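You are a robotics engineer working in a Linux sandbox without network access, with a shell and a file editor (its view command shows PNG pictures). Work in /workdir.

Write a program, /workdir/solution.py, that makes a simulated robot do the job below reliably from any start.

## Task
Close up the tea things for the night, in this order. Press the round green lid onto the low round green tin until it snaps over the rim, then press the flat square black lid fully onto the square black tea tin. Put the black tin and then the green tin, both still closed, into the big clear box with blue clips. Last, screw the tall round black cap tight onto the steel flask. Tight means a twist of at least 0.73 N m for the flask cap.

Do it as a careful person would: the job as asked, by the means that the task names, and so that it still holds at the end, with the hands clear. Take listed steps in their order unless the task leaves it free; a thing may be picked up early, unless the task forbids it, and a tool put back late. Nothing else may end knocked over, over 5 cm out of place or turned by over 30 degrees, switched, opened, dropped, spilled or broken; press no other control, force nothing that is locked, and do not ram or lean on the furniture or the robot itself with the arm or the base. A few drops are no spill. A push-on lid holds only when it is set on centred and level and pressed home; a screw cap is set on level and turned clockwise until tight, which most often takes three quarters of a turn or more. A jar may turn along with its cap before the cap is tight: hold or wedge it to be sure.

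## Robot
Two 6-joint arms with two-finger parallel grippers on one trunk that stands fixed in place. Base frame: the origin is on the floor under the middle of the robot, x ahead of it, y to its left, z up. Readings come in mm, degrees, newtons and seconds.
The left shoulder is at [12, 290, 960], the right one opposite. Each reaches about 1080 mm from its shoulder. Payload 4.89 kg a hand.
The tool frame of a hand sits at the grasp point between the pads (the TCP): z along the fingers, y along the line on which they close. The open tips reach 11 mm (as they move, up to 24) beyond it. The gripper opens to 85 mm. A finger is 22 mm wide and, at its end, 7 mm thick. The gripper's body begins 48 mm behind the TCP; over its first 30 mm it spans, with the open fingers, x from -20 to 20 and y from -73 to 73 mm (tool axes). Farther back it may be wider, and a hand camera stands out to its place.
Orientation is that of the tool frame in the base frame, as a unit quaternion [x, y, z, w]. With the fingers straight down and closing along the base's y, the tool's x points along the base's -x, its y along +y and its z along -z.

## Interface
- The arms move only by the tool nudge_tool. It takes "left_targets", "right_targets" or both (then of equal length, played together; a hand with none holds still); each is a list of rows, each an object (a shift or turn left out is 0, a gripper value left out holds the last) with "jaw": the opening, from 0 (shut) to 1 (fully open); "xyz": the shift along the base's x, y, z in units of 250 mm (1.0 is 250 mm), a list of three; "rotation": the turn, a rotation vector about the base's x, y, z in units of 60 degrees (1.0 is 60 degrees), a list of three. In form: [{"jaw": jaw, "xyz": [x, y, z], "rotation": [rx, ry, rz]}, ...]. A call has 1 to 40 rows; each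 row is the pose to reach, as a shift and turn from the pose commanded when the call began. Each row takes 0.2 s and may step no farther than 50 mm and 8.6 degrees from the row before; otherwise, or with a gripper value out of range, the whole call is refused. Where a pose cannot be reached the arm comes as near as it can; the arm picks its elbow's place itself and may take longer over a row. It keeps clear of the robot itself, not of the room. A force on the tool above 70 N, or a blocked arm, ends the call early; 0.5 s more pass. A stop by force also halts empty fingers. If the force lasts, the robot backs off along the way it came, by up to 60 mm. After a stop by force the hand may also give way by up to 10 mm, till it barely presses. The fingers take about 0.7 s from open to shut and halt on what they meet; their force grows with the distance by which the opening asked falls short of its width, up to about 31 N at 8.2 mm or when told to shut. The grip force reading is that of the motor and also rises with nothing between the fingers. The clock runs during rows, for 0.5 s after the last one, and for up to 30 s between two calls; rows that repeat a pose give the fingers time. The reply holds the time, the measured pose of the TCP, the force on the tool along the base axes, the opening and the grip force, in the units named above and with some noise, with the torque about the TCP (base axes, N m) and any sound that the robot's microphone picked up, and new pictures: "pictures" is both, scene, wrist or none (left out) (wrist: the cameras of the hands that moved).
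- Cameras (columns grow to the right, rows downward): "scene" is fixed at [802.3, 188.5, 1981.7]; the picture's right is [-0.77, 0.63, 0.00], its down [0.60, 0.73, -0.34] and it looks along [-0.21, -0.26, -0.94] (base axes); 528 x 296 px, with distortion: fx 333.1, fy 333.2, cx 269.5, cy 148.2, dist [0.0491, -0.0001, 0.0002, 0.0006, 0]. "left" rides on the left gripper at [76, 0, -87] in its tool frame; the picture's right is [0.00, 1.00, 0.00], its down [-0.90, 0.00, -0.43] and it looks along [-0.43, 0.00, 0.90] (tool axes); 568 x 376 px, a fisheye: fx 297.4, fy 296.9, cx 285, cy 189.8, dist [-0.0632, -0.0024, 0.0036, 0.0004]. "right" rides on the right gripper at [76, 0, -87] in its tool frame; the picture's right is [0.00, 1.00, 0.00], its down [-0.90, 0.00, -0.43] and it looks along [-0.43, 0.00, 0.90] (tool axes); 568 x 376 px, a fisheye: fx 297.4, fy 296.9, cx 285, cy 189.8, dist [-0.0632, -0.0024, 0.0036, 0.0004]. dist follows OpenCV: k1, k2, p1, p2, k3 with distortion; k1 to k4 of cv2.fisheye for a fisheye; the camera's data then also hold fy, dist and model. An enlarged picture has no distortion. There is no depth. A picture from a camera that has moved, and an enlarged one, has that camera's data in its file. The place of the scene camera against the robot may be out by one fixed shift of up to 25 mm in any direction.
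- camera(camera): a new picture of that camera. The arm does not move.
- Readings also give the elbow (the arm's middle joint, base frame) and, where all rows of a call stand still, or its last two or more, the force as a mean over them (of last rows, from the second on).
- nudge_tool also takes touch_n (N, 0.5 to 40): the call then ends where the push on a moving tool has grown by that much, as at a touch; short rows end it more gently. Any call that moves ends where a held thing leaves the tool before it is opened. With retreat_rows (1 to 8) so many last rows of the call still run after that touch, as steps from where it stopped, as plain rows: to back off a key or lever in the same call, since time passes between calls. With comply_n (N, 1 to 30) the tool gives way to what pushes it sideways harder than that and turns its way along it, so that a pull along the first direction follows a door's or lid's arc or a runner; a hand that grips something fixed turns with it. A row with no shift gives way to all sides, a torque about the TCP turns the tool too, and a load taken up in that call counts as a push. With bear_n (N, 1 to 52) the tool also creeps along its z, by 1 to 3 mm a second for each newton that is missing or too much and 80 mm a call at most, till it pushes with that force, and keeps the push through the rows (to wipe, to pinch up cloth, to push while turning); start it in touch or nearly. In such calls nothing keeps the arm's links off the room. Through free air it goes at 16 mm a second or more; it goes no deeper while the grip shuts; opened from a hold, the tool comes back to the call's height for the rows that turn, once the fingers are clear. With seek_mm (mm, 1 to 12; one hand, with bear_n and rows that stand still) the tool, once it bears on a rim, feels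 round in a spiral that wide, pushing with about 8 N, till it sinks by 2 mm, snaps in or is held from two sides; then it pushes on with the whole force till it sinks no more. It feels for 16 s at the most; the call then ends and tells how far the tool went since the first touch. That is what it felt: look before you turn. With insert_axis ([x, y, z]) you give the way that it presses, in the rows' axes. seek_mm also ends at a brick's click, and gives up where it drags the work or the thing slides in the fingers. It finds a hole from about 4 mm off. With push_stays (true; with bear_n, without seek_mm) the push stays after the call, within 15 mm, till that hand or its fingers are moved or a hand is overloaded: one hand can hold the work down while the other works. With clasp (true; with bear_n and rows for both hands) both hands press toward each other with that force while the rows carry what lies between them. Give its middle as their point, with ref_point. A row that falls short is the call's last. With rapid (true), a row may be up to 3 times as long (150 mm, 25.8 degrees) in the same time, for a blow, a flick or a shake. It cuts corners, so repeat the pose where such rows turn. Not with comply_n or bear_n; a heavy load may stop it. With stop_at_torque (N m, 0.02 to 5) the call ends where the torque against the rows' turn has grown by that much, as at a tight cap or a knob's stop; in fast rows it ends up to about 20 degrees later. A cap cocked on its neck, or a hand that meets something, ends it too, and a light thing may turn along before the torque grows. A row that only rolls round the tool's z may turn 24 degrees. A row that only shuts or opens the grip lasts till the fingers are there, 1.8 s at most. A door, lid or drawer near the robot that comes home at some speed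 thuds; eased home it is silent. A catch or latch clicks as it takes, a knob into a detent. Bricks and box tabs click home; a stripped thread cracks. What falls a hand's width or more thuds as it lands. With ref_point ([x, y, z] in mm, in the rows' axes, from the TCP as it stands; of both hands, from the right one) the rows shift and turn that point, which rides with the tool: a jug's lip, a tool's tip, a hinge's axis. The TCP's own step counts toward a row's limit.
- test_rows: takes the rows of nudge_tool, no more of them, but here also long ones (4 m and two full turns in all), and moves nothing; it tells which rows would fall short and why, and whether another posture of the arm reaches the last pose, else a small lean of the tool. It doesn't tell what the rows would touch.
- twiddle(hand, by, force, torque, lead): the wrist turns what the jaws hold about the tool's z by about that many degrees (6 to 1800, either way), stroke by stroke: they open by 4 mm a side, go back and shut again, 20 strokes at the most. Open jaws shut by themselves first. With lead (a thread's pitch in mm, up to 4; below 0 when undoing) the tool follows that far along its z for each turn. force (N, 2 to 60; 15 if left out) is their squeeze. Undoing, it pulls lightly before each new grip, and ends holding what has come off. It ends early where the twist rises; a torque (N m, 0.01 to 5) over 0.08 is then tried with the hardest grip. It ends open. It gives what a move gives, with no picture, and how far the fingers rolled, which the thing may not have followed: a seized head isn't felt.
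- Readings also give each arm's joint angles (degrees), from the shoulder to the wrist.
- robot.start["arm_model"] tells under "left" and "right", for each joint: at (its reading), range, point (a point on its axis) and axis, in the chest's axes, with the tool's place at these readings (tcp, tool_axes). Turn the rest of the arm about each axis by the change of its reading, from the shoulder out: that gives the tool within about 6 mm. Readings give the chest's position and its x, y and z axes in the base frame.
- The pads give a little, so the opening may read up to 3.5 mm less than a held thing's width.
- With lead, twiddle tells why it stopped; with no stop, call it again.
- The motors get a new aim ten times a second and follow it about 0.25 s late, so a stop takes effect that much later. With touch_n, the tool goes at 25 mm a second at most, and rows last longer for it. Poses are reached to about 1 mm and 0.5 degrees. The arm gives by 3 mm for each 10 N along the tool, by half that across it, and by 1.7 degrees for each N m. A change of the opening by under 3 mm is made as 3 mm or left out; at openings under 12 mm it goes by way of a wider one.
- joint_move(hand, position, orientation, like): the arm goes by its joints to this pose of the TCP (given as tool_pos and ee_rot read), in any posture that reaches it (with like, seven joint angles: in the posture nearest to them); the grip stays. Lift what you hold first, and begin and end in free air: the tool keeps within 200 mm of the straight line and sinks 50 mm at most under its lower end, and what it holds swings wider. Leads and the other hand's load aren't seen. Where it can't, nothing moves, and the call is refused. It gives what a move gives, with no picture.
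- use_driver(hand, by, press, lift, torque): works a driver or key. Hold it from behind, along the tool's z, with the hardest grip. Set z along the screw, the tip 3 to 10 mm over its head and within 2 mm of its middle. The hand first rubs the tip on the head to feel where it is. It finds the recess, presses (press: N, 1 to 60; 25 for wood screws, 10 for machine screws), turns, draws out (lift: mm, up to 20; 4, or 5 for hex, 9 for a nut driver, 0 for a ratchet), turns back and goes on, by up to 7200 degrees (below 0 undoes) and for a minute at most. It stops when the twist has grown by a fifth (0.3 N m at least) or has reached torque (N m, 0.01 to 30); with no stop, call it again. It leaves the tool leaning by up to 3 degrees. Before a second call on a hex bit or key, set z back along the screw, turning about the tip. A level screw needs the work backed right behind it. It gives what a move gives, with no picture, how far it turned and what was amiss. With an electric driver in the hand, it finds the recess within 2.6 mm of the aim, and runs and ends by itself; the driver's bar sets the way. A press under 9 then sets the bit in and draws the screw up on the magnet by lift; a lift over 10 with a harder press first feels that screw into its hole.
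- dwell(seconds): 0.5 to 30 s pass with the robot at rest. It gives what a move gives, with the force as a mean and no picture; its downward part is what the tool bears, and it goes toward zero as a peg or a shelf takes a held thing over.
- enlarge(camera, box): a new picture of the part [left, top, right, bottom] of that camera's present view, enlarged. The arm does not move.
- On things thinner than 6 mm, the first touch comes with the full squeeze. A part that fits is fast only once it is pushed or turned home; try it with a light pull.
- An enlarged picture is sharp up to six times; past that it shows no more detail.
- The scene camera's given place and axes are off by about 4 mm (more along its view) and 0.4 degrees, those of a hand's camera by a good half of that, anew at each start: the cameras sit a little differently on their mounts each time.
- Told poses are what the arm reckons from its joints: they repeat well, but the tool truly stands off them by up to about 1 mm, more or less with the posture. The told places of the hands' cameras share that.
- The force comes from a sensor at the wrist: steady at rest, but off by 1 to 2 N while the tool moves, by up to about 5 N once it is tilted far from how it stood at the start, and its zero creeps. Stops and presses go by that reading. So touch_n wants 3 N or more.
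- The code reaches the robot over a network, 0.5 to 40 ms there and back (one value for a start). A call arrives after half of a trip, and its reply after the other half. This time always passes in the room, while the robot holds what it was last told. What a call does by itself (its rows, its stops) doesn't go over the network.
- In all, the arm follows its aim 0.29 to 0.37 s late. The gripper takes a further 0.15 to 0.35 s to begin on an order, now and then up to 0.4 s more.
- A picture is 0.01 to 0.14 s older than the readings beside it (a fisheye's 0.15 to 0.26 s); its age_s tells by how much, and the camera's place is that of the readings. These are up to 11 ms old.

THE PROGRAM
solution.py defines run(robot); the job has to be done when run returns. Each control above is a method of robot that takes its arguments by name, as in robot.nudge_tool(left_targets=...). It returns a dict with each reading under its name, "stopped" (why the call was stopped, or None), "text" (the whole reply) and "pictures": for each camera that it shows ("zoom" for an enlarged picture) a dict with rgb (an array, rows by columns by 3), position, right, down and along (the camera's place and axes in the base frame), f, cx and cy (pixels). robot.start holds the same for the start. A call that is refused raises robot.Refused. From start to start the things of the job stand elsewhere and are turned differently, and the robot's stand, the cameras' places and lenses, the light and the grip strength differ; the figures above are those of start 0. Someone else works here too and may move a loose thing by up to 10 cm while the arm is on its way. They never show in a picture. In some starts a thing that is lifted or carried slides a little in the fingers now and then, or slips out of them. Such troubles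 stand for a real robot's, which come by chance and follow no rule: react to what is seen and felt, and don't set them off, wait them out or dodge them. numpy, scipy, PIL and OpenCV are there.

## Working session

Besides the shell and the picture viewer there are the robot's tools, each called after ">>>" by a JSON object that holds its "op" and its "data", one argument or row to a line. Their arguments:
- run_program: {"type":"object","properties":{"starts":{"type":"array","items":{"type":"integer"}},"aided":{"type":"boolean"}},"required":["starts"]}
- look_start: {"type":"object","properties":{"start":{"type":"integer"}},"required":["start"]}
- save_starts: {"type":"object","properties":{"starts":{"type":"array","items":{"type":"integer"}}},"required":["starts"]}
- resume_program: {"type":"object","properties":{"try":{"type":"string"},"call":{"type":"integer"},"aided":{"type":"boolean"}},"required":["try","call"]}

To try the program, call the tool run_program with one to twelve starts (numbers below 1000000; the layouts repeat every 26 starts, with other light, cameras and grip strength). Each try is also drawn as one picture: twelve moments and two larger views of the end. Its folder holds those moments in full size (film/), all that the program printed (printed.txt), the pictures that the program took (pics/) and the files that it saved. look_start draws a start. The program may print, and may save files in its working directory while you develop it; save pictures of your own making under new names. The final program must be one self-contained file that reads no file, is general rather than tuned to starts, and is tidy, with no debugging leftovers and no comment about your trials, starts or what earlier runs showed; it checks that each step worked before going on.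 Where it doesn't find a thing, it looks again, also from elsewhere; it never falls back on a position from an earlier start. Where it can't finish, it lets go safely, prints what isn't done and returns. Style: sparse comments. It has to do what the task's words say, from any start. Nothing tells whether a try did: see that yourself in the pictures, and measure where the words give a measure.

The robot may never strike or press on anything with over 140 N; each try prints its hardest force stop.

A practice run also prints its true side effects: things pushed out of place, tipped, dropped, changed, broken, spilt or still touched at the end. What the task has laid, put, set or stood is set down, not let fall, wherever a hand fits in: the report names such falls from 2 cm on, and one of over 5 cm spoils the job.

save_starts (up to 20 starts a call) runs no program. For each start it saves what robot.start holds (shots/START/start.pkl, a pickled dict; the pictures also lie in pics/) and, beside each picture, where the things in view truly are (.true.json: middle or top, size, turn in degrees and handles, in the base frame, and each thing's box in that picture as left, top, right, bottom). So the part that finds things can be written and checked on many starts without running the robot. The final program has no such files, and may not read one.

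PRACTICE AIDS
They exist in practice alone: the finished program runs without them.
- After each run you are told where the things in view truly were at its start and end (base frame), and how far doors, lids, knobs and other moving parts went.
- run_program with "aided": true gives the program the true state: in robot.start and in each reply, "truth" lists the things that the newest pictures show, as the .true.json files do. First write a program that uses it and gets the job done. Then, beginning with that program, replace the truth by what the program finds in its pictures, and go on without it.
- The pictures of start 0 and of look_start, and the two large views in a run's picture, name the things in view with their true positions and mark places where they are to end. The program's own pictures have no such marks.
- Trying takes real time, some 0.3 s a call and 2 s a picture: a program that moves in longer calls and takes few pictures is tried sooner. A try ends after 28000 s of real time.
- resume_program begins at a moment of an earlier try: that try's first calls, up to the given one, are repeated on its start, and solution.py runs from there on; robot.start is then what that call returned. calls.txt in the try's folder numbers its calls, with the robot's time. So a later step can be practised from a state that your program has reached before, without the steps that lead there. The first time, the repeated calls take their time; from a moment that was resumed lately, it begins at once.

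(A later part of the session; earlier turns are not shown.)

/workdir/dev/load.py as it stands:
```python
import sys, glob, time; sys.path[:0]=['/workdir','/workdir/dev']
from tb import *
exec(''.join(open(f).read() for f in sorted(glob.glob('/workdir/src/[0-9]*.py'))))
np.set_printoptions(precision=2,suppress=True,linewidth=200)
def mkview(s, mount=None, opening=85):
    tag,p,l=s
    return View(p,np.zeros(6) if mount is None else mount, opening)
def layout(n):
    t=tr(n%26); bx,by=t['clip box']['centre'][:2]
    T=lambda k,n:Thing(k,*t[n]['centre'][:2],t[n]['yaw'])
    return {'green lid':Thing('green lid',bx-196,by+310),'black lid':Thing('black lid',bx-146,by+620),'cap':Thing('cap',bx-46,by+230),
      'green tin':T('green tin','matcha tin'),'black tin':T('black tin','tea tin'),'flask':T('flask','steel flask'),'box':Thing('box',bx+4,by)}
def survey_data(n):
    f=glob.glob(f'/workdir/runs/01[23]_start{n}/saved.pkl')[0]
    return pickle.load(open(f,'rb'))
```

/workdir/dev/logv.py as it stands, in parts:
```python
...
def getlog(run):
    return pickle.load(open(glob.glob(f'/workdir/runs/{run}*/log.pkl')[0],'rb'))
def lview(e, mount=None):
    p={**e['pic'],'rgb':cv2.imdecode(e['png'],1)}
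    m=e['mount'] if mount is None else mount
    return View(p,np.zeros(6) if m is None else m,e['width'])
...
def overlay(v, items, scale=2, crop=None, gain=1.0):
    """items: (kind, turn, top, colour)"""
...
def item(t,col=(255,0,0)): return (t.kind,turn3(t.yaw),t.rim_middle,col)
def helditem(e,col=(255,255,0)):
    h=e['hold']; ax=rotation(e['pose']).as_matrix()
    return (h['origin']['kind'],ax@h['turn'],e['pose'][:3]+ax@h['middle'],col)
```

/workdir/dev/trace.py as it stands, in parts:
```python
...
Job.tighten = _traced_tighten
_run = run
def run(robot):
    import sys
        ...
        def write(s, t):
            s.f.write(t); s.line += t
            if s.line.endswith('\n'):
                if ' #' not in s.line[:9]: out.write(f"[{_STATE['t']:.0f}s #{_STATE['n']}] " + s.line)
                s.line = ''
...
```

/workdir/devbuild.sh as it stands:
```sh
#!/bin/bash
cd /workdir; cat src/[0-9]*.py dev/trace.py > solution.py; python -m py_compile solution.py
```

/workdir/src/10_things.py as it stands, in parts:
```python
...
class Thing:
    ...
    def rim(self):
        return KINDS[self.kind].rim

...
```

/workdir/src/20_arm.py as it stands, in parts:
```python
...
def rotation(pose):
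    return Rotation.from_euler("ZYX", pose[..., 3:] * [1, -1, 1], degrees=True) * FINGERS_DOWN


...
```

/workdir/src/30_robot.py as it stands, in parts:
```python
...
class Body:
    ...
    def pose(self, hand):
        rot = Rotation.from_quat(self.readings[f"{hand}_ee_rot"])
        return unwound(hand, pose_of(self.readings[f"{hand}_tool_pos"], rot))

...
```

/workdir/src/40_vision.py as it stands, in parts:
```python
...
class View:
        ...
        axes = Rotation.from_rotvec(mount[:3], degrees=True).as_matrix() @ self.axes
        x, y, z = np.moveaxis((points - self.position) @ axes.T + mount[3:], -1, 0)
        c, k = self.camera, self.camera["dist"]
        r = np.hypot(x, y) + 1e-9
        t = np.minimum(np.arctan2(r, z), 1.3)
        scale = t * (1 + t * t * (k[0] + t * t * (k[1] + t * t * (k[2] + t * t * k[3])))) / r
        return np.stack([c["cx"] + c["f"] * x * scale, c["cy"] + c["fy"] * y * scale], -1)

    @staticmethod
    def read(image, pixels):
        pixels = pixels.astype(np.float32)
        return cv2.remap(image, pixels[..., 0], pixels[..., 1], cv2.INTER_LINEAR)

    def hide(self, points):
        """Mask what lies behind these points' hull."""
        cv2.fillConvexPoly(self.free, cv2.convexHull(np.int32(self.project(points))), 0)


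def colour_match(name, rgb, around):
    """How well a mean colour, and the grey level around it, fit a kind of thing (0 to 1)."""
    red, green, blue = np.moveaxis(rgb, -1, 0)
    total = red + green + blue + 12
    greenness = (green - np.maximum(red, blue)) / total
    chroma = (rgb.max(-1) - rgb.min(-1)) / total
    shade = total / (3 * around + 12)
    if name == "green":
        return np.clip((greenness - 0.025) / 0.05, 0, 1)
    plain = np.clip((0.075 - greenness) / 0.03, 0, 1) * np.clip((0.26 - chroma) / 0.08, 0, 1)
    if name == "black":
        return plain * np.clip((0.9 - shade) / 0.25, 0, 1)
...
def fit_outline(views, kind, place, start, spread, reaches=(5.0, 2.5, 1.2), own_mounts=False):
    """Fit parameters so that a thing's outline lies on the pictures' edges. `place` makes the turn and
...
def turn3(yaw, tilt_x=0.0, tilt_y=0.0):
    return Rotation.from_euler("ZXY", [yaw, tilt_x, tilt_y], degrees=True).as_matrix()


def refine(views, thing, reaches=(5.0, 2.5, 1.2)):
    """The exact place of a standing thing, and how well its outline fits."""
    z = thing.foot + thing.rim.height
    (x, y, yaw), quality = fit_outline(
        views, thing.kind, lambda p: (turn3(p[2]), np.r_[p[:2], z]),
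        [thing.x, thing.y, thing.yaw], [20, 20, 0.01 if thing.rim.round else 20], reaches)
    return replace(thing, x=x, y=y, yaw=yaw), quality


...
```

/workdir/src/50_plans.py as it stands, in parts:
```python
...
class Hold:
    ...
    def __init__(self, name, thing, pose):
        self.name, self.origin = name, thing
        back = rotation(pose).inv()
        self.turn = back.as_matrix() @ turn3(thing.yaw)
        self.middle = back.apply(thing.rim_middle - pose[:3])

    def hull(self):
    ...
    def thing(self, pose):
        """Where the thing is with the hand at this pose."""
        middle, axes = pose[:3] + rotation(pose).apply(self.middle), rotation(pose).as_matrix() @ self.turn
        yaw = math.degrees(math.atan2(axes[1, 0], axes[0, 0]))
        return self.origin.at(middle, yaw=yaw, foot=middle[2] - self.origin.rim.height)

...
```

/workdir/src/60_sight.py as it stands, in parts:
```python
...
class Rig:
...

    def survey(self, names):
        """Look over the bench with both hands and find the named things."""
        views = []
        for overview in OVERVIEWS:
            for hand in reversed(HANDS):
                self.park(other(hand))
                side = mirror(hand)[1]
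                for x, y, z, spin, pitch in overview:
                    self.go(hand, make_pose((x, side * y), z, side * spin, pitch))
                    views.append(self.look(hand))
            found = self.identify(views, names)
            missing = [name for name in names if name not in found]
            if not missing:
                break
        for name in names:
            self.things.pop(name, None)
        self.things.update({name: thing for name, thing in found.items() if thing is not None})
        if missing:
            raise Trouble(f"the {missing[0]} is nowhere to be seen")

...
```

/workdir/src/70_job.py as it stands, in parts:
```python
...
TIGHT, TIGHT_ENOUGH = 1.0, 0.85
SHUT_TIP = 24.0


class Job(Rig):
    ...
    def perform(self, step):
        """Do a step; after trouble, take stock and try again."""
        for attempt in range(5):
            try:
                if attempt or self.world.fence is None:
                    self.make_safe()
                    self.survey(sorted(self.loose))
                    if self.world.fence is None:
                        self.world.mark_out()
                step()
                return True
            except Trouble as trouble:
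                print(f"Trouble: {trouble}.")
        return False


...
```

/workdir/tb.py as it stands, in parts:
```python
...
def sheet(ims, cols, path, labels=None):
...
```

```bash
cd /workdir && python - <<'EOF'
import re
def sub(path, old, new, count=1):
    s=open(path).read(); assert old in s,(path,old); open(path,'w').write(s.replace(old,new,count))
sub('src/40_vision.py','''    z = thing.foot + thing.rim.height
    (x, y, yaw), quality = fit_outline(
        views, thing.kind, lambda p: (turn3(p[2]), np.r_[p[:2], z]),
        [thing.x, thing.y, thing.yaw], [20, 20, 0.01 if thing.rim.round else 20], reaches)
''','''    depth_error = 0.3 if views[0].mount.any() else 4.0
    (x, y, _, yaw), quality = fit_outline(
        views, thing.kind, lambda p: (turn3(p[3]), p[:3]), [*thing.rim_middle, thing.yaw],
        [20, 20, depth_error, 0.01 if thing.rim.round else 20], reaches)
''')
s=open('src/60_sight.py').read()
a=s.index('    @staticmethod\n    def check_hold'); b=s.index('    def survey')
s=s[:a]+'''    @staticmethod
    def check_hold(hold, pose, view):
        """Measure how far a held thing has slid down, or else how it has tipped, between the pads."""
        axes, (turn, middle) = rotation(pose).as_matrix(), hold.as_gripped

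        def in_tool(p):
            return turn3(0, 0, p[2]) @ turn, middle - p[0] * turn[:, 2] + [p[1], 0, 0]

        def place(p):
            turn, middle = in_tool(p)
            return axes @ turn, pose[:3] + axes @ (middle + [0, p[3], 0])

        for spread, least in (([6, 0.01, 0.01, 0.5], 0.55), ([6, 4, 6, 0.5], 0.8)):
            fits = [fit_outline([view], hold.origin.kind, place, [slid, 0, 0, 0], spread, (5, 2.5, 1.0))
                    for slid in (0, 7, 14)]
            params, quality = max(fits, key=lambda fit: fit[1] - 0.01 * np.abs(fit[0]).sum())
            if quality > least:
                hold.turn, hold.middle = in_tool(params * (np.abs(params) > 1.5))
                return

'''+s[b:]
open('src/60_sight.py','w').write(s)
sub('src/50_plans.py','''        self.middle = back.apply(thing.rim_middle - pose[:3])
''','''        self.middle = back.apply(thing.rim_middle - pose[:3]) * [1, 0, 1]
        self.as_gripped = self.turn, self.middle
''')
sub('src/70_job.py','for attempt in range(5):','for attempt in range(ATTEMPTS):')
sub('src/70_job.py','SHUT_TIP = 24.0\n','SHUT_TIP = 24.0\nATTEMPTS = 5\n')
sub('dev/trace.py',"_run = run\n","ATTEMPTS = 2\n_run = run\n")
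EOF
cat > dev/t14.py <<'EOF'
from logv import *
L=getlog('015')
for i in (32,33,40):
    print(refine([lview(L[i])],Thing('closed green tin',563,87)))
EOF
cd dev && python t14.py; cd ..; ./devbuild.sh
```

```text
(Thing(kind='closed green tin', x=np.float64(565.3807212687589), y=np.float64(86.91520627288571), yaw=np.float64(-5.8692114403223235e-08), foot=850.0), np.float64(0.9583333333333334))
(Thing(kind='closed green tin', x=np.float64(565.8587377816344), y=np.float64(86.37377948230753), yaw=np.float64(2.5554191638787912e-08), foot=850.0), np.float64(1.0))
(Thing(kind='closed green tin', x=np.float64(565.3702954257169), y=np.float64(86.70590587663102), yaw=np.float64(-6.009889973223394e-08), foot=850.0), np.float64(0.975))
```

>>> {"op": "run_program", "data": {
  "starts": [0,3,8,13],
  "aided": true
}}

```text
start 0: the program ran to its end; ended at 388 s after 177 calls; force stops 0; side effects: none; picture: runs/016_start0/film.png
truly, at the start (base frame, mm): matcha tin middle [563.0, 86.0, 872.0], turned -176.0 degrees; tea tin middle [753.0, 196.0, 906.0], turned 65.0 degrees; clip box middle [796.0, -350.0, 900.0], turned -90.0 degrees; steel flask middle [939.0, -90.0, 990.0], turned 61.0 degrees
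truly, at the end (base frame, mm): matcha tin middle [564.0, 87.0, 872.0], turned -176.0 degrees; tea tin middle [749.0, 188.0, 906.0], turned 66.0 degrees; clip box middle [796.0, -350.0, 900.0], turned -90.0 degrees; steel flask middle [939.0, -90.0, 990.0], turned 61.0 degrees
truly, parts that move: left box clip turns from 0 (shut) to 198 (open) degrees: 196.7 at the start, 196.7 to 196.7 on the way, 196.7 at the end; middle bench drawer slides from 0 (shut) to 340 (open) mm: 0 at the start, 0 to 0 on the way, 0 at the end; right box clip turns from 0 (shut) to 198 (open) degrees: 196.7 at the start, 196.7 to 196.7 on the way, 196.7 at the end
[245s #120] Trouble: the box is not where it was seen.
[366s #169] Trouble: the box is not where it was seen.
[388s #177] Not done: putting the black tin into the box, putting the green tin into the box, screwing the cap onto the flask.
[388s #177] cpu 26s pictures 44

start 3: the program ran to its end; ended at 176 s after 91 calls; force stops 2, the hardest at 88 N; side effects: tea tin is still touched; tea tin/cap is still touched; picture: runs/016_start3/film.png
truly, at the start (base frame, mm): matcha tin middle [497.0, 200.0, 872.0], turned -100.0 degrees; tea tin middle [731.0, 336.0, 906.0], turned -26.0 degrees; clip box middle [746.0, -300.0, 900.0], turned -90.0 degrees; steel flask middle [994.0, 52.0, 990.0], turned -5.0 degrees
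truly, at the end (base frame, mm): matcha tin middle [497.0, 201.0, 872.0], turned -100.0 degrees; tea tin middle [615.0, 333.0, 908.0], turned -1.0 degrees; clip box middle [746.0, -300.0, 900.0], turned -90.0 degrees; steel flask middle [994.0, 52.0, 990.0], turned -5.0 degrees; lid middle [614.0, 330.0, 959.0], turned -1.0 degrees; matcha tin lid middle [497.0, 201.0, 891.0], turned -89.0 degrees; middle bench drawer middle [561.0, 15.0, 724.0], slid to 0.0 (shut 0.0, open 340.0); flask cap middle [700.0, -70.0, 873.0], turned -90.0 degrees; left bench drawer middle [561.0, 680.0, 724.0], slid to 0.0 (shut 0.0, open 340.0)
truly, parts that move: left box clip turns from 0 (shut) to 198 (open) degrees: 196.7 at the start, 196.7 to 196.7 on the way, 196.7 at the end; right box clip turns from 0 (shut) to 198 (open) degrees: 196.7 at the start, 196.7 to 196.7 on the way, 196.7 at the end; middle bench drawer slides from 0 (shut) to 340 (open) mm: 0 at the start, 0 to 0 on the way, 0 at the end; left bench drawer slides from 0 (shut) to 340 (open) mm: 0 at the start, 0 to 0 on the way, 0 at the end
[170s #89] Trouble: the black tin is not where it was seen.
[175s #90] Trouble: the left arm was stopped in row 18 (left hand): the force on the tool passed its limit at 82 N (the readings are from after the stop); the commanded pose is now the measured one.
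[176s #91] The hands may not be clear: the left arm was stopped in row 4 (left hand): the force on the tool passed its limit at 88 N (the readings are from after the stop); the commanded pose is now the measured one.
[176s #91] Not done: closing the black tin, putting the black tin into the box, putting the green tin into the box, screwing the cap onto the flask.
[176s #91] cpu 9s pictures 22

start 8: the program ran to its end; ended at 245 s after 104 calls; force stops 0; side effects: none; picture: runs/016_start8/film.png
truly, at the start (base frame, mm): matcha tin middle [837.0, 194.0, 872.0], turned 107.0 degrees; tea tin middle [944.0, 92.0, 906.0], turned -71.0 degrees; clip box middle [796.0, -350.0, 900.0], turned -90.0 degrees; steel flask middle [928.0, -121.0, 990.0], turned -121.0 degrees; lid middle [650.0, 270.0, 859.0], turned -90.0 degrees
truly, at the end (base frame, mm): matcha tin middle [837.0, 196.0, 872.0], turned 107.0 degrees; tea tin middle [944.0, 92.0, 906.0], turned -71.0 degrees; clip box middle [796.0, -350.0, 900.0], turned -90.0 degrees; steel flask middle [928.0, -121.0, 990.0], turned -121.0 degrees
truly, parts that move: left box clip turns from 0 (shut) to 198 (open) degrees: 196.7 at the start, 196.7 to 196.7 on the way, 196.7 at the end; middle bench drawer slides from 0 (shut) to 340 (open) mm: 0 at the start, 0 to 0 on the way, 0 at the end
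[174s #78] Trouble: the black lid is not home.
[240s #103] Trouble: the black lid is not home.
[245s #104] Not done: closing the black tin, putting the black tin into the box, putting the green tin into the box, screwing the cap onto the flask.
[245s #104] cpu 12s pictures 25

start 13: the program ran to its end; ended at 373 s after 170 calls; force stops 0; side effects: none; picture: runs/016_start13/film.png
truly, at the start (base frame, mm): matcha tin middle [494.0, 424.0, 872.0], turned -113.0 degrees; tea tin middle [811.0, 297.0, 906.0], turned -73.0 degrees; clip box middle [746.0, -250.0, 900.0], turned -90.0 degrees; steel flask middle [743.0, 185.0, 990.0], turned 64.0 degrees; matcha tin lid middle [550.0, 60.0, 856.0], turned -90.0 degrees
truly, at the end (base frame, mm): matcha tin middle [494.0, 425.0, 872.0], turned -113.0 degrees; tea tin middle [813.0, 297.0, 906.0], turned -73.0 degrees; clip box middle [746.0, -250.0, 900.0], turned -90.0 degrees; steel flask middle [743.0, 185.0, 990.0], turned 64.0 degrees; matcha tin lid middle [494.0, 425.0, 891.0], turned -90.0 degrees
truly, parts that move: left box clip turns from 0 (shut) to 198 (open) degrees: 196.7 at the start, 196.7 to 196.7 on the way, 196.7 at the end; right box clip turns from 0 (shut) to 198 (open) degrees: 196.7 at the start, 196.7 to 196.7 on the way, 196.7 at the end; middle bench drawer slides from 0 (shut) to 340 (open) mm: 0 at the start, 0 to 0 on the way, 0 at the end; left bench drawer slides from 0 (shut) to 340 (open) mm: 0 at the start, 0 to 0 on the way, 0 at the end
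[246s #120] Trouble: the box is not where it was seen.
[350s #162] Trouble: the box is not where it was seen.
[373s #170] Not done: putting the black tin into the box, putting the green tin into the box, screwing the cap onto the flask.
[373s #170] cpu 27s pictures 44
```

```bash
cd /workdir; cat > dev/tr.sh <<'EOF'
#!/bin/bash
# usage: tr.sh run from to  (call numbers)
awk -v a=${2:-0} -v b=${3:-99999} '{n=$2; sub("#","",n); if ($2 !~ /^#/) {if (on) print; next}; on=(n+0>=a && n+0<=b); if (on) print}' /workdir/runs/$1*/trace.txt | sed 's/the force on the tool changed by as much as was asked/TOUCH/; s/ (left hand)//; s/ (right hand)//; s/  */ /g' | cut -c1-${W:-200}
EOF
chmod +x dev/tr.sh; dev/tr.sh 016_start3 54 100; echo; dev/tr.sh 016_start8 52 80
```

```text
 108.8 #54 . left [497.6, 201.3, 922.2, -30.2, -0.0, 0.0] w0.0 g24.6 F[0.5, 0.0, 0.8] Mz0.01 row 10: TOUCH
 111.2 #55 . left [498.0, 201.2, 922.1, -30.2, 0.1, 0.1] w0.0 g25.2 F[0.1, 0.1, 3.4] Mz0.01 row 9: TOUCH
 114.9 #57 . left [497.2, 201.5, 941.2, -30.2, 0.1, 0.1] w84.6 g0.0 F[0.1, 0.0, -0.1] Mz0.0 
 114.9 #57 press -> 0.10
 114.9 #57 close_tin black tin
 114.9 #57 fetch black lid black lid(736.0,336.0,y-27.0,f948.0) black tin
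 114.9 #57 take left black lid 12
 114.9 #57 grip_from_above left black lid 12 None
 117.2 #59 . pic14 left at [626.6, 320.9, 944.2, -0.1, 0.2, 0.0] black lid[600.0, 320.0, 859.0]y-90.0t0
 117.2 #59 . fit black lid [600.68, 321.18, 867.04, 0.23] q0.84
 117.2 #59 . fit black lid [601.8, 353.82, 867.0, -5.15] q0.27
 117.2 #59 recognise View black lid -> black lid(600.7,321.2,y0.2,f850.0)
 117.2 #59 grasp left black lid [599.6, 321.2, 865.0, 0.2, 12.0, 0.0] 28 4
 125.2 #65 . left [599.4, 320.8, 864.4, 0.3, 11.9, -0.0] w84.6 g0.1 F[0.2, -0.3, 0.6] Mz0.01 
 127.4 #66 . left [599.0, 320.9, 865.5, 0.1, 12.0, 0.1] w81.5 g34.6 F[1.1, -0.9, 2.0] Mz-0.01 
 127.4 #66 grasp -> True
 127.4 #66 lift left black lid 30
 129.5 #67 lift -> True
 129.5 #67 fetch -> left
 129.5 #67 set_on left black tin 11 4 [599.9, 321.1, 895.8, 0.2, 11.8, -0.2]
 133.3 #69 . pic15 left at [766.8, 319.9, 1071.9, -27.2, 12.0, 0.1] black tin[781.0, 413.0, 906.0]y-23.0t0 black lid[768.0, 319.0, 1065.0]y-117.0t0
 133.3 #69 . fit black lid [-2.59, -0.0, -0.0, 0.3] q0.65
 133.3 #69 . fit black lid [5.58, -0.0, -0.0, 0.15] q0.31
 133.3 #69 . fit black lid [9.89, -0.0, -0.0, -0.02] q0.14
 133.3 #69 . fit black tin [782.07, 415.76, 962.99, -23.29] q0.91
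 133.3 #69 . fit black tin [763.59, 390.75, 963.01, 44.19] q0.29
 133.3 #69 recognise View black tin -> black tin(782.1,415.8,y-23.3,f850.0)
 135.7 #71 . pic16 left at [807.3, 392.4, 1072.0, -42.1, 11.9, 0.0] black tin[781.0, 413.0, 906.0]y-23.0t0 black lid[808.0, 391.0, 1062.0]y-132.0t1
 135.7 #71 . fit black lid [0.53, 0.0, -0.0, 0.18] q0.68
 135.7 #71 . fit black lid [2.92, 0.0, -0.0, 0.01] q0.64
 135.7 #71 . fit black lid [15.71, -0.0, -0.0, 0.13] q0.17
 135.7 #71 . fit black tin [781.02, 413.94, 962.99, -23.57] q1.00
 135.7 #71 . fit black tin [750.79, 430.77, 963.0, -34.43] q0.40
 135.7 #71 . fit black tin [815.87, 399.61, 963.0, -21.46] q0.44
 135.7 #71 recognise View black tin -> black tin(781.0,413.9,y-23.6,f850.0)
 135.7 #71 lower left black lid(781.0,413.9,y-23.6,f948.0) 11 black tin [599.9, 321.1, 895.8, 0.2, 11.8, -0.2]
 140.6 #73 . pic17 left at [779.5, 412.4, 992.6, 66.2, 12.3, -0.1] black tin[781.0, 413.0, 906.0]y-23.0t0 black lid[780.0, 413.0, 976.0]y-24.0t2
 140.6 #73 . fit black lid [5.78, -0.0, 0.0, -0.12] q0.68
 140.6 #73 . fit black lid [8.41, 0.0, -0.0, -0.05] q0.53
 140.6 #73 . fit black lid [8.47, 0.0, -0.0, -0.04] q0.53
 147.7 #79 . left [779.7, 412.4, 982.9, 66.2, 12.2, -0.0] w81.5 g35.1 F[0.5, -0.6, 0.2] Mz0.02 
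 150.5 #80 . left [780.1, 412.3, 973.9, 66.2, 12.3, -0.1] w81.5 g35.0 F[0.5, -0.3, -0.8] Mz0.01 snap row 12: TOUCH
 150.5 #80 lower -> 4.62
 154.4 #83 . pic18 left at [786.2, 448.7, 1073.0, 81.2, 11.9, 0.3] black tin[786.0, 449.0, 1006.0]y-8.0t1 black lid[786.0, 450.0, 1056.0]y-9.0t1
 154.4 #83 . fit black lid [7.09, -0.0, -0.0, 0.04] q0.82
 154.4 #83 . fit black lid [7.11, -0.0, -0.0, 0.06] q0.82
 154.4 #83 . fit black lid [7.12, -0.0, -0.0, 0.04] q0.82
 154.4 #83 . fit black tin [773.88, 457.18, 963.0, 19.63] q0.62
 154.4 #83 . fit black tin [907.75, 503.13, 963.0, -18.92] q0.33
 154.4 #83 . fit black tin [777.9, 377.45, 963.0, -5.74] q0.29
 154.4 #83 recognise View black tin -> black tin(773.9,457.2,y19.6,f850.0)
 161.0 #85 . pic19 left at [681.7, 471.1, 1031.9, 171.2, -24.0, 0.1] black tin[718.0, 465.0, 976.0]y81.0t35 black lid[690.0, 469.0, 1018.0]y81.0t35
 161.0 #85 . fit black lid [6.61, 0.0, -0.0, 0.01] q0.50
 161.0 #85 . fit black lid [6.68, 0.0, -0.0, -0.01] q0.50
 161.0 #85 . fit black lid [6.8, 0.0, -0.0, -0.05] q0.53
 161.0 #85 . fit black lid [6.93, -1.31, 0.86, -0.04] q0.63
 161.0 #85 . fit black lid [8.01, 0.1, -2.32, -0.23] q0.90
 161.0 #85 . fit black lid [8.47, 0.38, 2.74, 0.0] q0.61
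 161.0 #85 . fit black tin [732.06, 454.07, 963.0, 16.67] q0.67
 161.0 #85 . fit black tin [774.3, 455.49, 963.0, -8.59] q0.24
 161.0 #85 recognise View black tin -> black tin(732.1,454.1,y16.7,f850.0)
 167.3 #87 . pic20 left at [736.5, 464.6, 1078.2, 66.7, 24.1, 0.0] black tin[743.0, 480.0, 1013.0]y-23.0t14 black lid[738.0, 469.0, 1062.0]y-23.0t14
 167.3 #87 . fit black lid [7.61, 0.0, -0.0, -0.04] q0.51
 167.3 #87 . fit black lid [8.05, 0.0, -0.0, -0.05] q0.64
 167.3 #87 . fit black lid [8.1, 0.0, -0.0, -0.05] q0.64
 167.3 #87 recognise View black tin -> None
 170.4 #89 . pic21 left at [723.3, 433.3, 1252.0, 66.3, 12.1, 0.3] black tin[724.0, 436.0, 1185.0]y-23.0t2 black lid[724.0, 434.0, 1235.0]y-24.0t2
 170.4 #89 . fit black lid [5.8, -0.0, 0.0, -0.12] q0.67
 170.4 #89 . fit black lid [8.32, 0.0, -0.0, -0.05] q0.58
 170.4 #89 . fit black lid [8.43, 0.0, -0.0, -0.03] q0.56
 170.4 #89 . fit black tin [718.62, 509.22, 963.0, -23.45] q0.50
 170.4 #89 . fit black tin [706.94, 551.81, 963.0, 6.39] q0.59
 170.4 #89 . fit black tin [781.07, 481.79, 963.0, -25.37] q0.58
 170.4 #89 recognise View black tin -> None
Trouble: the black tin is not where it was seen.
 170.4 #89 make_safe 
 170.4 #89 set_down left black lid(600.7,321.2,y0.2,f850.0)
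 170.4 #89 lower left black lid(600.7,321.2,y0.2,f850.0) 4
 174.8 #90 . left [614.3, 321.6, 928.6, 90.3, 11.4, -2.6] w87.0 g31.9 F[-0.7, -0.5, 5.8] Mz0.0 row 18: the force on the tool passed its limit at 82 N (the readings are from after the stop)
Trouble: the left arm was stopped in row 18: the force on the tool passed its limit at 82 N (the readings are from after the stop); the commanded pose is now the measured one.
 174.8 #90 make_safe 
 174.8 #90 set_down left black lid(600.7,321.2,y0.2,f850.0)
 174.8 #90 lower left black lid(600.7,321.2,y0.2,f850.0) 4
 176.0 #91 . left [614.9, 321.0, 928.0, 91.1, 10.7, -3.2] w87.4 g31.3 F[-1.4, 0.9, 5.7] Mz-0.03 row 4: the force on the tool passed its limit at 88 N (the readings are from after the stop)
The hands may not be clear: the left arm was stopped in row 4: the force on the tool passed its limit at 88 N (the readings are from after the stop); the commanded pose is now the measured one.
Not done: closing the black tin, putting the black tin into the box, putting the green tin into the box, screwing the cap onto the flask.
cpu 9s pictures 22

 112.2 #52 . pic14 left at [676.3, 270.5, 944.2, 0.1, -0.1, 0.0] black lid[650.0, 270.0, 859.0]y-90.0t0
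 112.2 #52 . fit black lid [650.5, 270.4, 866.95, 0.17] q0.77
 112.2 #52 . fit black lid [616.25, 271.36, 866.99, -2.8] q0.41
 112.2 #52 recognise View black lid -> black lid(650.5,270.4,y0.2,f850.0)
 112.2 #52 grasp left black lid [647.6, 270.4, 866.5, 0.2, 24.0, 0.0] 28 4
 120.8 #58 . left [648.1, 271.2, 866.7, -0.1, 24.1, 0.2] w85.2 g0.0 F[1.2, -0.1, 1.0] Mz0.02 
 123.2 #59 . left [648.1, 271.3, 867.2, -0.0, 23.9, 0.1] w81.6 g35.6 F[1.1, 0.3, 2.2] Mz-0.02 
 123.2 #59 grasp -> True
 123.2 #59 lift left black lid 30
 125.2 #60 lift -> True
 125.2 #60 fetch -> left
 125.2 #60 set_on left black tin 11 4 [648.4, 270.5, 897.8, 0.3, 24.2, 0.2]
 131.7 #62 . pic15 left at [900.5, 158.6, 1048.1, 125.4, -12.3, -0.2] green tin[837.0, 196.0, 872.0]y107.0t0 black tin[944.0, 92.0, 906.0]y-71.0t0 green lid[837.0, 196.0, 891.0]y-90.0t0 black lid[902.
 131.7 #62 . fit black lid [-2.71, -0.0, 0.0, -0.04] q0.57
 131.7 #62 . fit black lid [6.51, -0.0, -0.0, 0.08] q0.24
 131.7 #62 . fit black lid [13.47, -0.0, -0.0, -0.05] q0.36
 131.7 #62 . fit black tin [943.48, 92.6, 962.95, 18.95] q0.99
 131.7 #62 . fit black tin [803.75, -47.61, 963.0, 8.01] q0.29
 131.7 #62 . fit black tin [957.3, 53.4, 963.0, 18.95] q0.48
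 131.7 #62 recognise View black tin -> black tin(943.5,92.6,y19.0,f850.0)
 131.7 #62 lower left black lid(943.5,92.6,y19.0,f948.0) 11 black tin [648.4, 270.5, 897.8, 0.3, 24.2, 0.2]
 139.8 #64 . pic16 left at [940.9, 92.2, 991.4, 18.5, 23.7, 0.2] black tin[944.0, 92.0, 906.0]y-71.0t0 black lid[943.0, 93.0, 983.0]y-71.0t1
 139.8 #64 . fit black lid [-2.09, -0.0, 0.0, 0.1] q0.90
 139.8 #64 . fit black lid [5.36, 0.0, -0.0, -0.02] q0.39
 139.8 #64 . fit black lid [13.0, -0.0, -0.0, 0.06] q0.26
 145.0 #68 . left [941.4, 91.7, 977.2, 19.1, 24.1, -0.1] w81.6 g35.5 F[1.2, -1.0, 1.3] Mz0.09 
 148.4 #69 . left [941.2, 91.6, 966.7, 19.1, 24.4, -0.1] w81.6 g35.3 F[1.2, -1.2, 3.0] Mz0.08 row 14: TOUCH
 148.4 #69 lower -> 3.59
 148.4 #69 leave left
 150.1 #70 . left [941.3, 91.5, 965.4, 19.2, 24.0, -0.2] w85.2 g0.0 F[1.2, -0.5, 1.2] Mz0.06 
 159.1 #73 . pic17 left at [911.7, 120.3, 1036.3, 138.9, -11.8, 0.4] green tin[837.0, 196.0, 872.0]y107.0t0 black tin[944.0, 92.0, 906.0]y-71.0t0 green lid[837.0, 196.0, 891.0]y-90.0t0 black lid[944.0
 159.1 #73 . fit closed black tin [943.24, 93.55, 964.95, 19.0] q1.00
 159.1 #73 . fit closed black tin [802.24, -47.97, 965.0, -31.14] q0.23
 159.1 #73 . fit closed black tin [968.01, -23.06, 965.0, -27.67] q0.41
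 159.1 #73 recognise View black tin -> closed black tin(943.2,93.6,y19.0,f850.0)
 159.1 #73 press left black tin
 168.2 #75 . left [925.2, 87.7, 1004.0, 18.8, 24.1, 0.1] w0.0 g26.9 F[1.0, -0.4, 0.4] Mz0.04 
 170.3 #76 . left [925.1, 87.6, 993.5, 18.8, 24.1, 0.1] w0.0 g25.5 F[1.2, -1.4, 1.5] Mz0.11 row 8: TOUCH
 172.0 #77 . left [924.8, 87.7, 1013.4, 18.8, 24.1, 0.1] w0.0 g26.4 F[1.3, -0.7, 0.5] Mz0.07 snap 
 174.2 #78 . left [924.8, 87.7, 1013.4, 18.8, 24.1, 0.1] w85.2 g0.1 F[1.4, -0.6, 0.7] Mz0.06 
 174.2 #78 press -> 9.64
Trouble: the black lid is not home.
 174.2 #78 make_safe 
 179.5 #79 survey (black lid,black tin,box,cap,flask,green tin)
```

```bash
cd /workdir && dev/tr.sh 016_start0 64 121
```

```text
 126.0 #64 . left [649.7, 270.5, 862.9, -0.3, -0.1, -0.1] w81.6 g30.9 F[-0.8, -0.1, -0.1] Mz0.0 
 126.0 #64 grasp -> True
 126.0 #64 lift left black lid 30
 128.0 #65 lift -> True
 128.0 #65 fetch -> left
 128.0 #65 set_on left black tin 11 4 [650.2, 270.1, 894.4, -0.4, -0.2, -0.0]
 131.9 #67 . pic15 left at [784.7, 178.8, 1071.7, -26.9, 12.2, -0.0] black tin[753.0, 196.0, 906.0]y65.0t0 black lid[786.0, 178.0, 1068.0]y-117.0t12
 131.9 #67 . fit black lid [-1.45, -0.0, -0.0, 0.1] q0.78
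 131.9 #67 . fit black lid [-1.41, -0.0, -0.0, 0.09] q0.78
 131.9 #67 . fit black lid [10.82, 0.0, -0.0, 0.12] q0.24
 131.9 #67 . fit black tin [753.12, 196.03, 962.92, -25.25] q0.94
 131.9 #67 . fit black tin [719.95, 209.63, 963.0, -19.82] q0.42
 131.9 #67 . fit black tin [786.77, 181.41, 963.0, -23.15] q0.55
 131.9 #67 recognise View black tin -> black tin(753.1,196.0,y-25.2,f850.0)
 131.9 #67 lower left black lid(753.1,196.0,y-25.2,f948.0) 11 black tin [650.2, 270.1, 894.4, -0.4, -0.2, -0.0]
 134.3 #69 . pic16 left at [752.2, 195.8, 989.9, -25.2, 0.0, -0.1] black tin[753.0, 196.0, 906.0]y65.0t0 black lid[753.0, 196.0, 986.0]y-115.0t0
 134.3 #69 . fit black lid [-0.79, 0.0, -0.0, 0.14] q0.90
 134.3 #69 . fit black lid [-0.66, 0.0, -0.0, 0.17] q0.90
 134.3 #69 . fit black lid [10.87, 0.0, 0.0, 0.06] q0.36
 141.3 #75 . left [753.1, 196.2, 975.2, -25.2, 0.0, -0.2] w81.6 g30.5 F[-0.6, 0.0, -0.4] Mz0.0 
 144.7 #76 . left [752.9, 196.3, 962.5, -25.2, 0.0, -0.1] w81.6 g30.5 F[-1.3, 0.1, 1.3] Mz-0.01 row 15: TOUCH
 144.7 #76 lower -> 1.60
 144.7 #76 leave left
 146.4 #77 . left [752.8, 196.2, 961.5, -25.2, 0.0, -0.1] w85.2 g0.1 F[-0.7, -0.2, 0.1] Mz-0.01 snap 
 149.9 #80 . pic17 left at [776.9, 185.3, 1043.4, -25.2, 0.0, -0.1] black tin[753.0, 196.0, 906.0]y65.0t0 black lid[753.0, 196.0, 958.0]y-115.0t0
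 149.9 #80 . fit closed black tin [753.81, 196.05, 965.02, -25.53] q0.91
 149.9 #80 recognise View black tin -> closed black tin(753.8,196.0,y-25.5,f850.0)
 149.9 #80 press left black tin
 153.8 #82 . left [754.4, 196.2, 1010.4, -25.7, -0.1, -0.1] w0.0 g23.9 F[-0.7, 0.3, 0.0] Mz-0.01 
 156.4 #83 . left [754.6, 196.3, 991.8, -25.7, -0.1, -0.1] w0.0 g21.0 F[-0.7, 0.0, -0.1] Mz-0.01 row 10: TOUCH
 159.3 #84 . left [754.4, 196.3, 991.7, -25.7, 0.3, 0.1] w0.0 g21.0 F[-1.4, 0.0, 2.3] Mz-0.01 row 11: TOUCH
 163.0 #86 . left [754.0, 196.3, 1010.4, -25.7, -0.3, -0.3] w85.2 g0.1 F[-0.6, -0.6, -0.4] Mz0.0 
 163.0 #86 press -> 1.70
 163.0 #86 stow_tin black tin
 167.5 #87 study_box right
 167.5 #87 calibrate right
 172.6 #89 . pic18 right at [585.3, 101.8, 975.9, 34.3, -0.3, -0.3] green tin[564.0, 87.0, 872.0]y-176.0t0 green lid[564.0, 87.0, 891.0]y-90.0t0
 172.6 #89 . fit closed green tin [565.86, 87.09, 891.29, -0.0] q0.97
 172.6 #89 recognise View green tin -> closed green tin(565.9,87.1,y-0.0,f850.0)
 176.8 #91 . pic19 right at [543.0, 114.7, 1007.6, 129.3, 12.0, -0.0] green tin[564.0, 87.0, 872.0]y-176.0t0 green lid[564.0, 87.0, 891.0]y-90.0t0
 181.3 #93 . pic20 right at [593.4, 106.3, 1071.3, 34.4, -12.1, 0.0] green tin[564.0, 87.0, 872.0]y-176.0t0 green lid[564.0, 87.0, 891.0]y-90.0t0
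 185.5 #95 . pic21 right at [578.9, 64.1, 975.9, -60.6, -0.3, -0.0] green tin[564.0, 87.0, 872.0]y-176.0t0 green lid[564.0, 87.0, 891.0]y-90.0t0
 185.5 #95 . fit closed green tin [563.88, 87.18, 0.0, 0.07, -0.02, 0.02, -1.17, -1.48, 6.57] q0.98
 190.9 #97 . pic22 right at [796.0, -330.1, 1075.4, 89.8, 0.1, -0.2] box[796.0, -350.0, 900.0]y-90.0t0
 190.9 #97 . fit box [802.84, -345.8, 950.0, 0.41] q0.64
 190.9 #97 . fit box [730.37, -347.11, 950.0, -1.0] q0.40
 190.9 #97 . fit box [852.41, -398.32, 950.0, -90.15] q0.58
 190.9 #97 recognise View box -> box(802.8,-345.8,y0.4,f850.0)
 195.6 #99 . pic23 right at [815.1, -346.0, 1075.3, -0.3, -0.1, -0.2] box[796.0, -350.0, 900.0]y-90.0t0
 195.6 #99 . fit box [801.4, -354.58, 949.96, -0.06] q0.85
 195.6 #99 . fit box [764.71, -354.48, 949.98, -0.19] q0.59
 195.6 #99 . fit box [801.43, -404.19, 949.97, 0.04] q0.60
 195.6 #99 recognise View box -> box(801.4,-354.6,y-0.1,f850.0)
 195.6 #99 . fit box [801.77, -354.57, 949.97, -0.13] q0.64
 195.6 #99 box_spot black tin Floor -> [-88.0, 45.0]
 195.6 #99 fetch black tin closed black tin(713.9,-309.4,y-0.1,f853.7)
 195.6 #99 take right black tin 24
 195.6 #99 grip_from_above right black tin 24 None
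 203.8 #102 . pic24 right at [692.9, 224.9, 1012.4, 154.2, -36.2, -0.0] black tin[753.0, 196.0, 906.0]y65.0t0 black lid[753.0, 196.0, 958.0]y-115.0t0
 203.8 #102 . fit closed black tin [753.15, 196.75, 965.06, -24.73] q0.78
 203.8 #102 recognise View black tin -> closed black tin(753.1,196.8,y-24.7,f850.0)
 203.8 #102 grasp right black tin [753.6, 197.8, 954.5, 65.3, 24.0, 0.0] 38 4
 217.8 #108 . right [754.5, 198.0, 954.2, 65.6, 24.0, -0.1] w85.2 g0.1 F[0.9, 0.4, 0.8] Mz0.06 
 219.4 #109 . right [754.4, 198.0, 954.6, 65.6, 24.0, -0.1] w81.6 g30.6 F[0.7, 0.7, 0.4] Mz0.04 
 219.4 #109 grasp -> True
 219.4 #109 lift right black tin 30
 221.5 #110 lift -> True
 221.5 #110 fetch -> right
 228.0 #112 . pic25 right at [801.7, -355.8, 1086.3, 90.1, 23.9, -0.3] black tin[802.0, -358.0, 1038.0]y89.0t0 black lid[802.0, -358.0, 1090.0]y-91.0t0 box[796.0, -350.0, 900.0]y-90.0t0
 228.0 #112 . fit closed black tin [-2.97, 0.0, -0.0, 0.0] q0.88
 228.0 #112 . fit closed black tin [9.97, 0.0, -0.0, -0.03] q0.45
 228.0 #112 . fit closed black tin [9.99, -0.0, 0.0, -0.03] q0.44
 228.0 #112 . fit box [802.0, -364.09, 950.02, -0.16] q0.58
 228.0 #112 . fit box [692.21, -257.67, 950.0, -89.82] q0.60
 228.0 #112 . fit box [741.62, -307.26, 950.0, -0.11] q0.38
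 228.0 #112 recognise View box -> None
 232.5 #114 . pic26 right at [749.6, -265.3, 1273.6, 120.0, -12.0, -0.1] black tin[764.0, -292.0, 1236.0]y119.0t36 black lid[749.0, -265.0, 1278.0]y-61.0t36 box[796.0, -350.0, 900.0]y-90.0t0
 232.5 #114 . fit closed black tin [-3.45, -0.0, 0.0, -0.02] q0.45
 232.5 #114 . fit closed black tin [9.17, 0.0, -0.0, -0.04] q0.35
 232.5 #114 . fit closed black tin [14.95, 0.0, -0.0, -0.04] q0.40
 232.5 #114 . fit closed black tin [-1.47, -0.81, -4.23, -0.01] q0.94
 232.5 #114 . fit closed black tin [8.22, -0.01, -2.8, -0.04] q0.34
 232.5 #114 . fit closed black tin [11.12, 2.48, -0.82, 0.0] q0.33
 232.5 #114 . fit box [804.49, -354.48, 950.0, -0.81] q0.80
 232.5 #114 . fit box [686.59, -436.86, 950.0, 0.11] q0.48
 232.5 #114 . fit box [854.03, -294.68, 950.0, -89.8] q0.61
 232.5 #114 recognise View box -> box(804.5,-354.5,y-0.8,f850.0)
 236.6 #116 . pic27 right at [804.1, -327.1, 1084.2, 90.3, 11.8, -0.3] black tin[804.0, -339.0, 1038.0]y89.0t12 black lid[804.0, -328.0, 1088.0]y-90.0t12 box[796.0, -350.0, 900.0]y-90.0t0
 236.6 #116 . fit closed black tin [-3.36, 0.0, -0.0, -0.03] q0.91
 236.6 #116 . fit closed black tin [9.38, -0.0, -0.0, -0.03] q0.40
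 236.6 #116 . fit closed black tin [15.13, -0.0, 0.0, -0.04] q0.45
 236.6 #116 . fit box [803.22, -348.57, 949.99, -0.01] q0.48
 236.6 #116 . fit box [734.09, -291.85, 950.0, -0.66] q0.49
 236.6 #116 . fit box [685.4, -290.23, 950.0, -89.86] q0.52
 236.6 #116 recognise View box -> None
 240.7 #118 . pic28 right at [752.6, -265.2, 1273.9, 120.1, -12.1, -0.2] black tin[767.0, -291.0, 1236.0]y119.0t36 black lid[752.0, -265.0, 1278.0]y-61.0t36 box[796.0, -350.0, 900.0]y-90.0t0
 240.7 #118 . fit closed black tin [-3.54, 0.0, -0.0, -0.01] q0.45
 240.7 #118 . fit closed black tin [9.01, 0.0, -0.0, -0.01] q0.39
 240.7 #118 . fit closed black tin [14.71, 0.0, -0.0, -0.04] q0.37
 240.7 #118 . fit closed black tin [-1.29, -1.0, -4.03, -0.01] q0.92
 240.7 #118 . fit closed black tin [3.24, 2.13, -10.62, -0.02] q0.76
 240.7 #118 . fit closed black tin [11.75, 1.85, -1.03, -0.02] q0.35
 240.7 #118 . fit box [686.91, -436.32, 950.0, 0.02] q0.48
 240.7 #118 . fit box [804.32, -353.97, 950.0, -0.8] q0.77
 240.7 #118 . fit box [847.7, -389.47, 950.0, 86.27] q0.45
 240.7 #118 recognise View box -> box(804.3,-354.0,y-0.8,f850.0)
 244.8 #120 . pic29 right at [804.0, -326.4, 1083.9, 90.1, 12.0, -0.0] black tin[804.0, -339.0, 1037.0]y89.0t12 black lid[804.0, -328.0, 1088.0]y-91.0t12 box[796.0, -350.0, 900.0]y-90.0t0
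 244.8 #120 . fit closed black tin [-2.78, 0.0, -0.0, -0.03] q0.91
 244.8 #120 . fit closed black tin [9.98, 0.0, -0.0, -0.06] q0.47
 244.8 #120 . fit closed black tin [10.0, -0.0, 0.0, -0.05] q0.47
 244.8 #120 . fit box [802.78, -349.55, 950.01, 0.23] q0.47
 244.8 #120 . fit box [734.92, -291.97, 950.01, -0.54] q0.53
 244.8 #120 . fit box [685.9, -290.41, 950.0, -89.82] q0.58
 244.8 #120 recognise View box -> None
Trouble: the box is not where it was seen.
 244.8 #120 make_safe 
 244.8 #120 set_down right closed black tin(753.1,196.8,y-24.7,f850.0)
 244.8 #120 lower right closed black tin(753.1,196.8,y-24.7,f850.0) 4
```

```bash
cd /workdir && cat > dev/t11.py <<'EOF'
from logv import *
ims=[]
for run,idx in (('016_start3',(15,17,18)),('016_start8',(15,16)),('016_start0',(25,26,27,23))):
    L=getlog(run)
    for i in idx:
        e=L[i]; v=lview(e)
        im=overlay(v,[helditem(e)] if e['hold'] else [item(Thing('box',800,-350))],1,None,1.0)
        ims.append((255*(im/255)**0.7).astype(np.uint8))
sheet(ims,3,'/workdir/pics/a.png')
EOF
rm -f pics/a.png; cd dev && python t11.py
```

```text
(no output)
```

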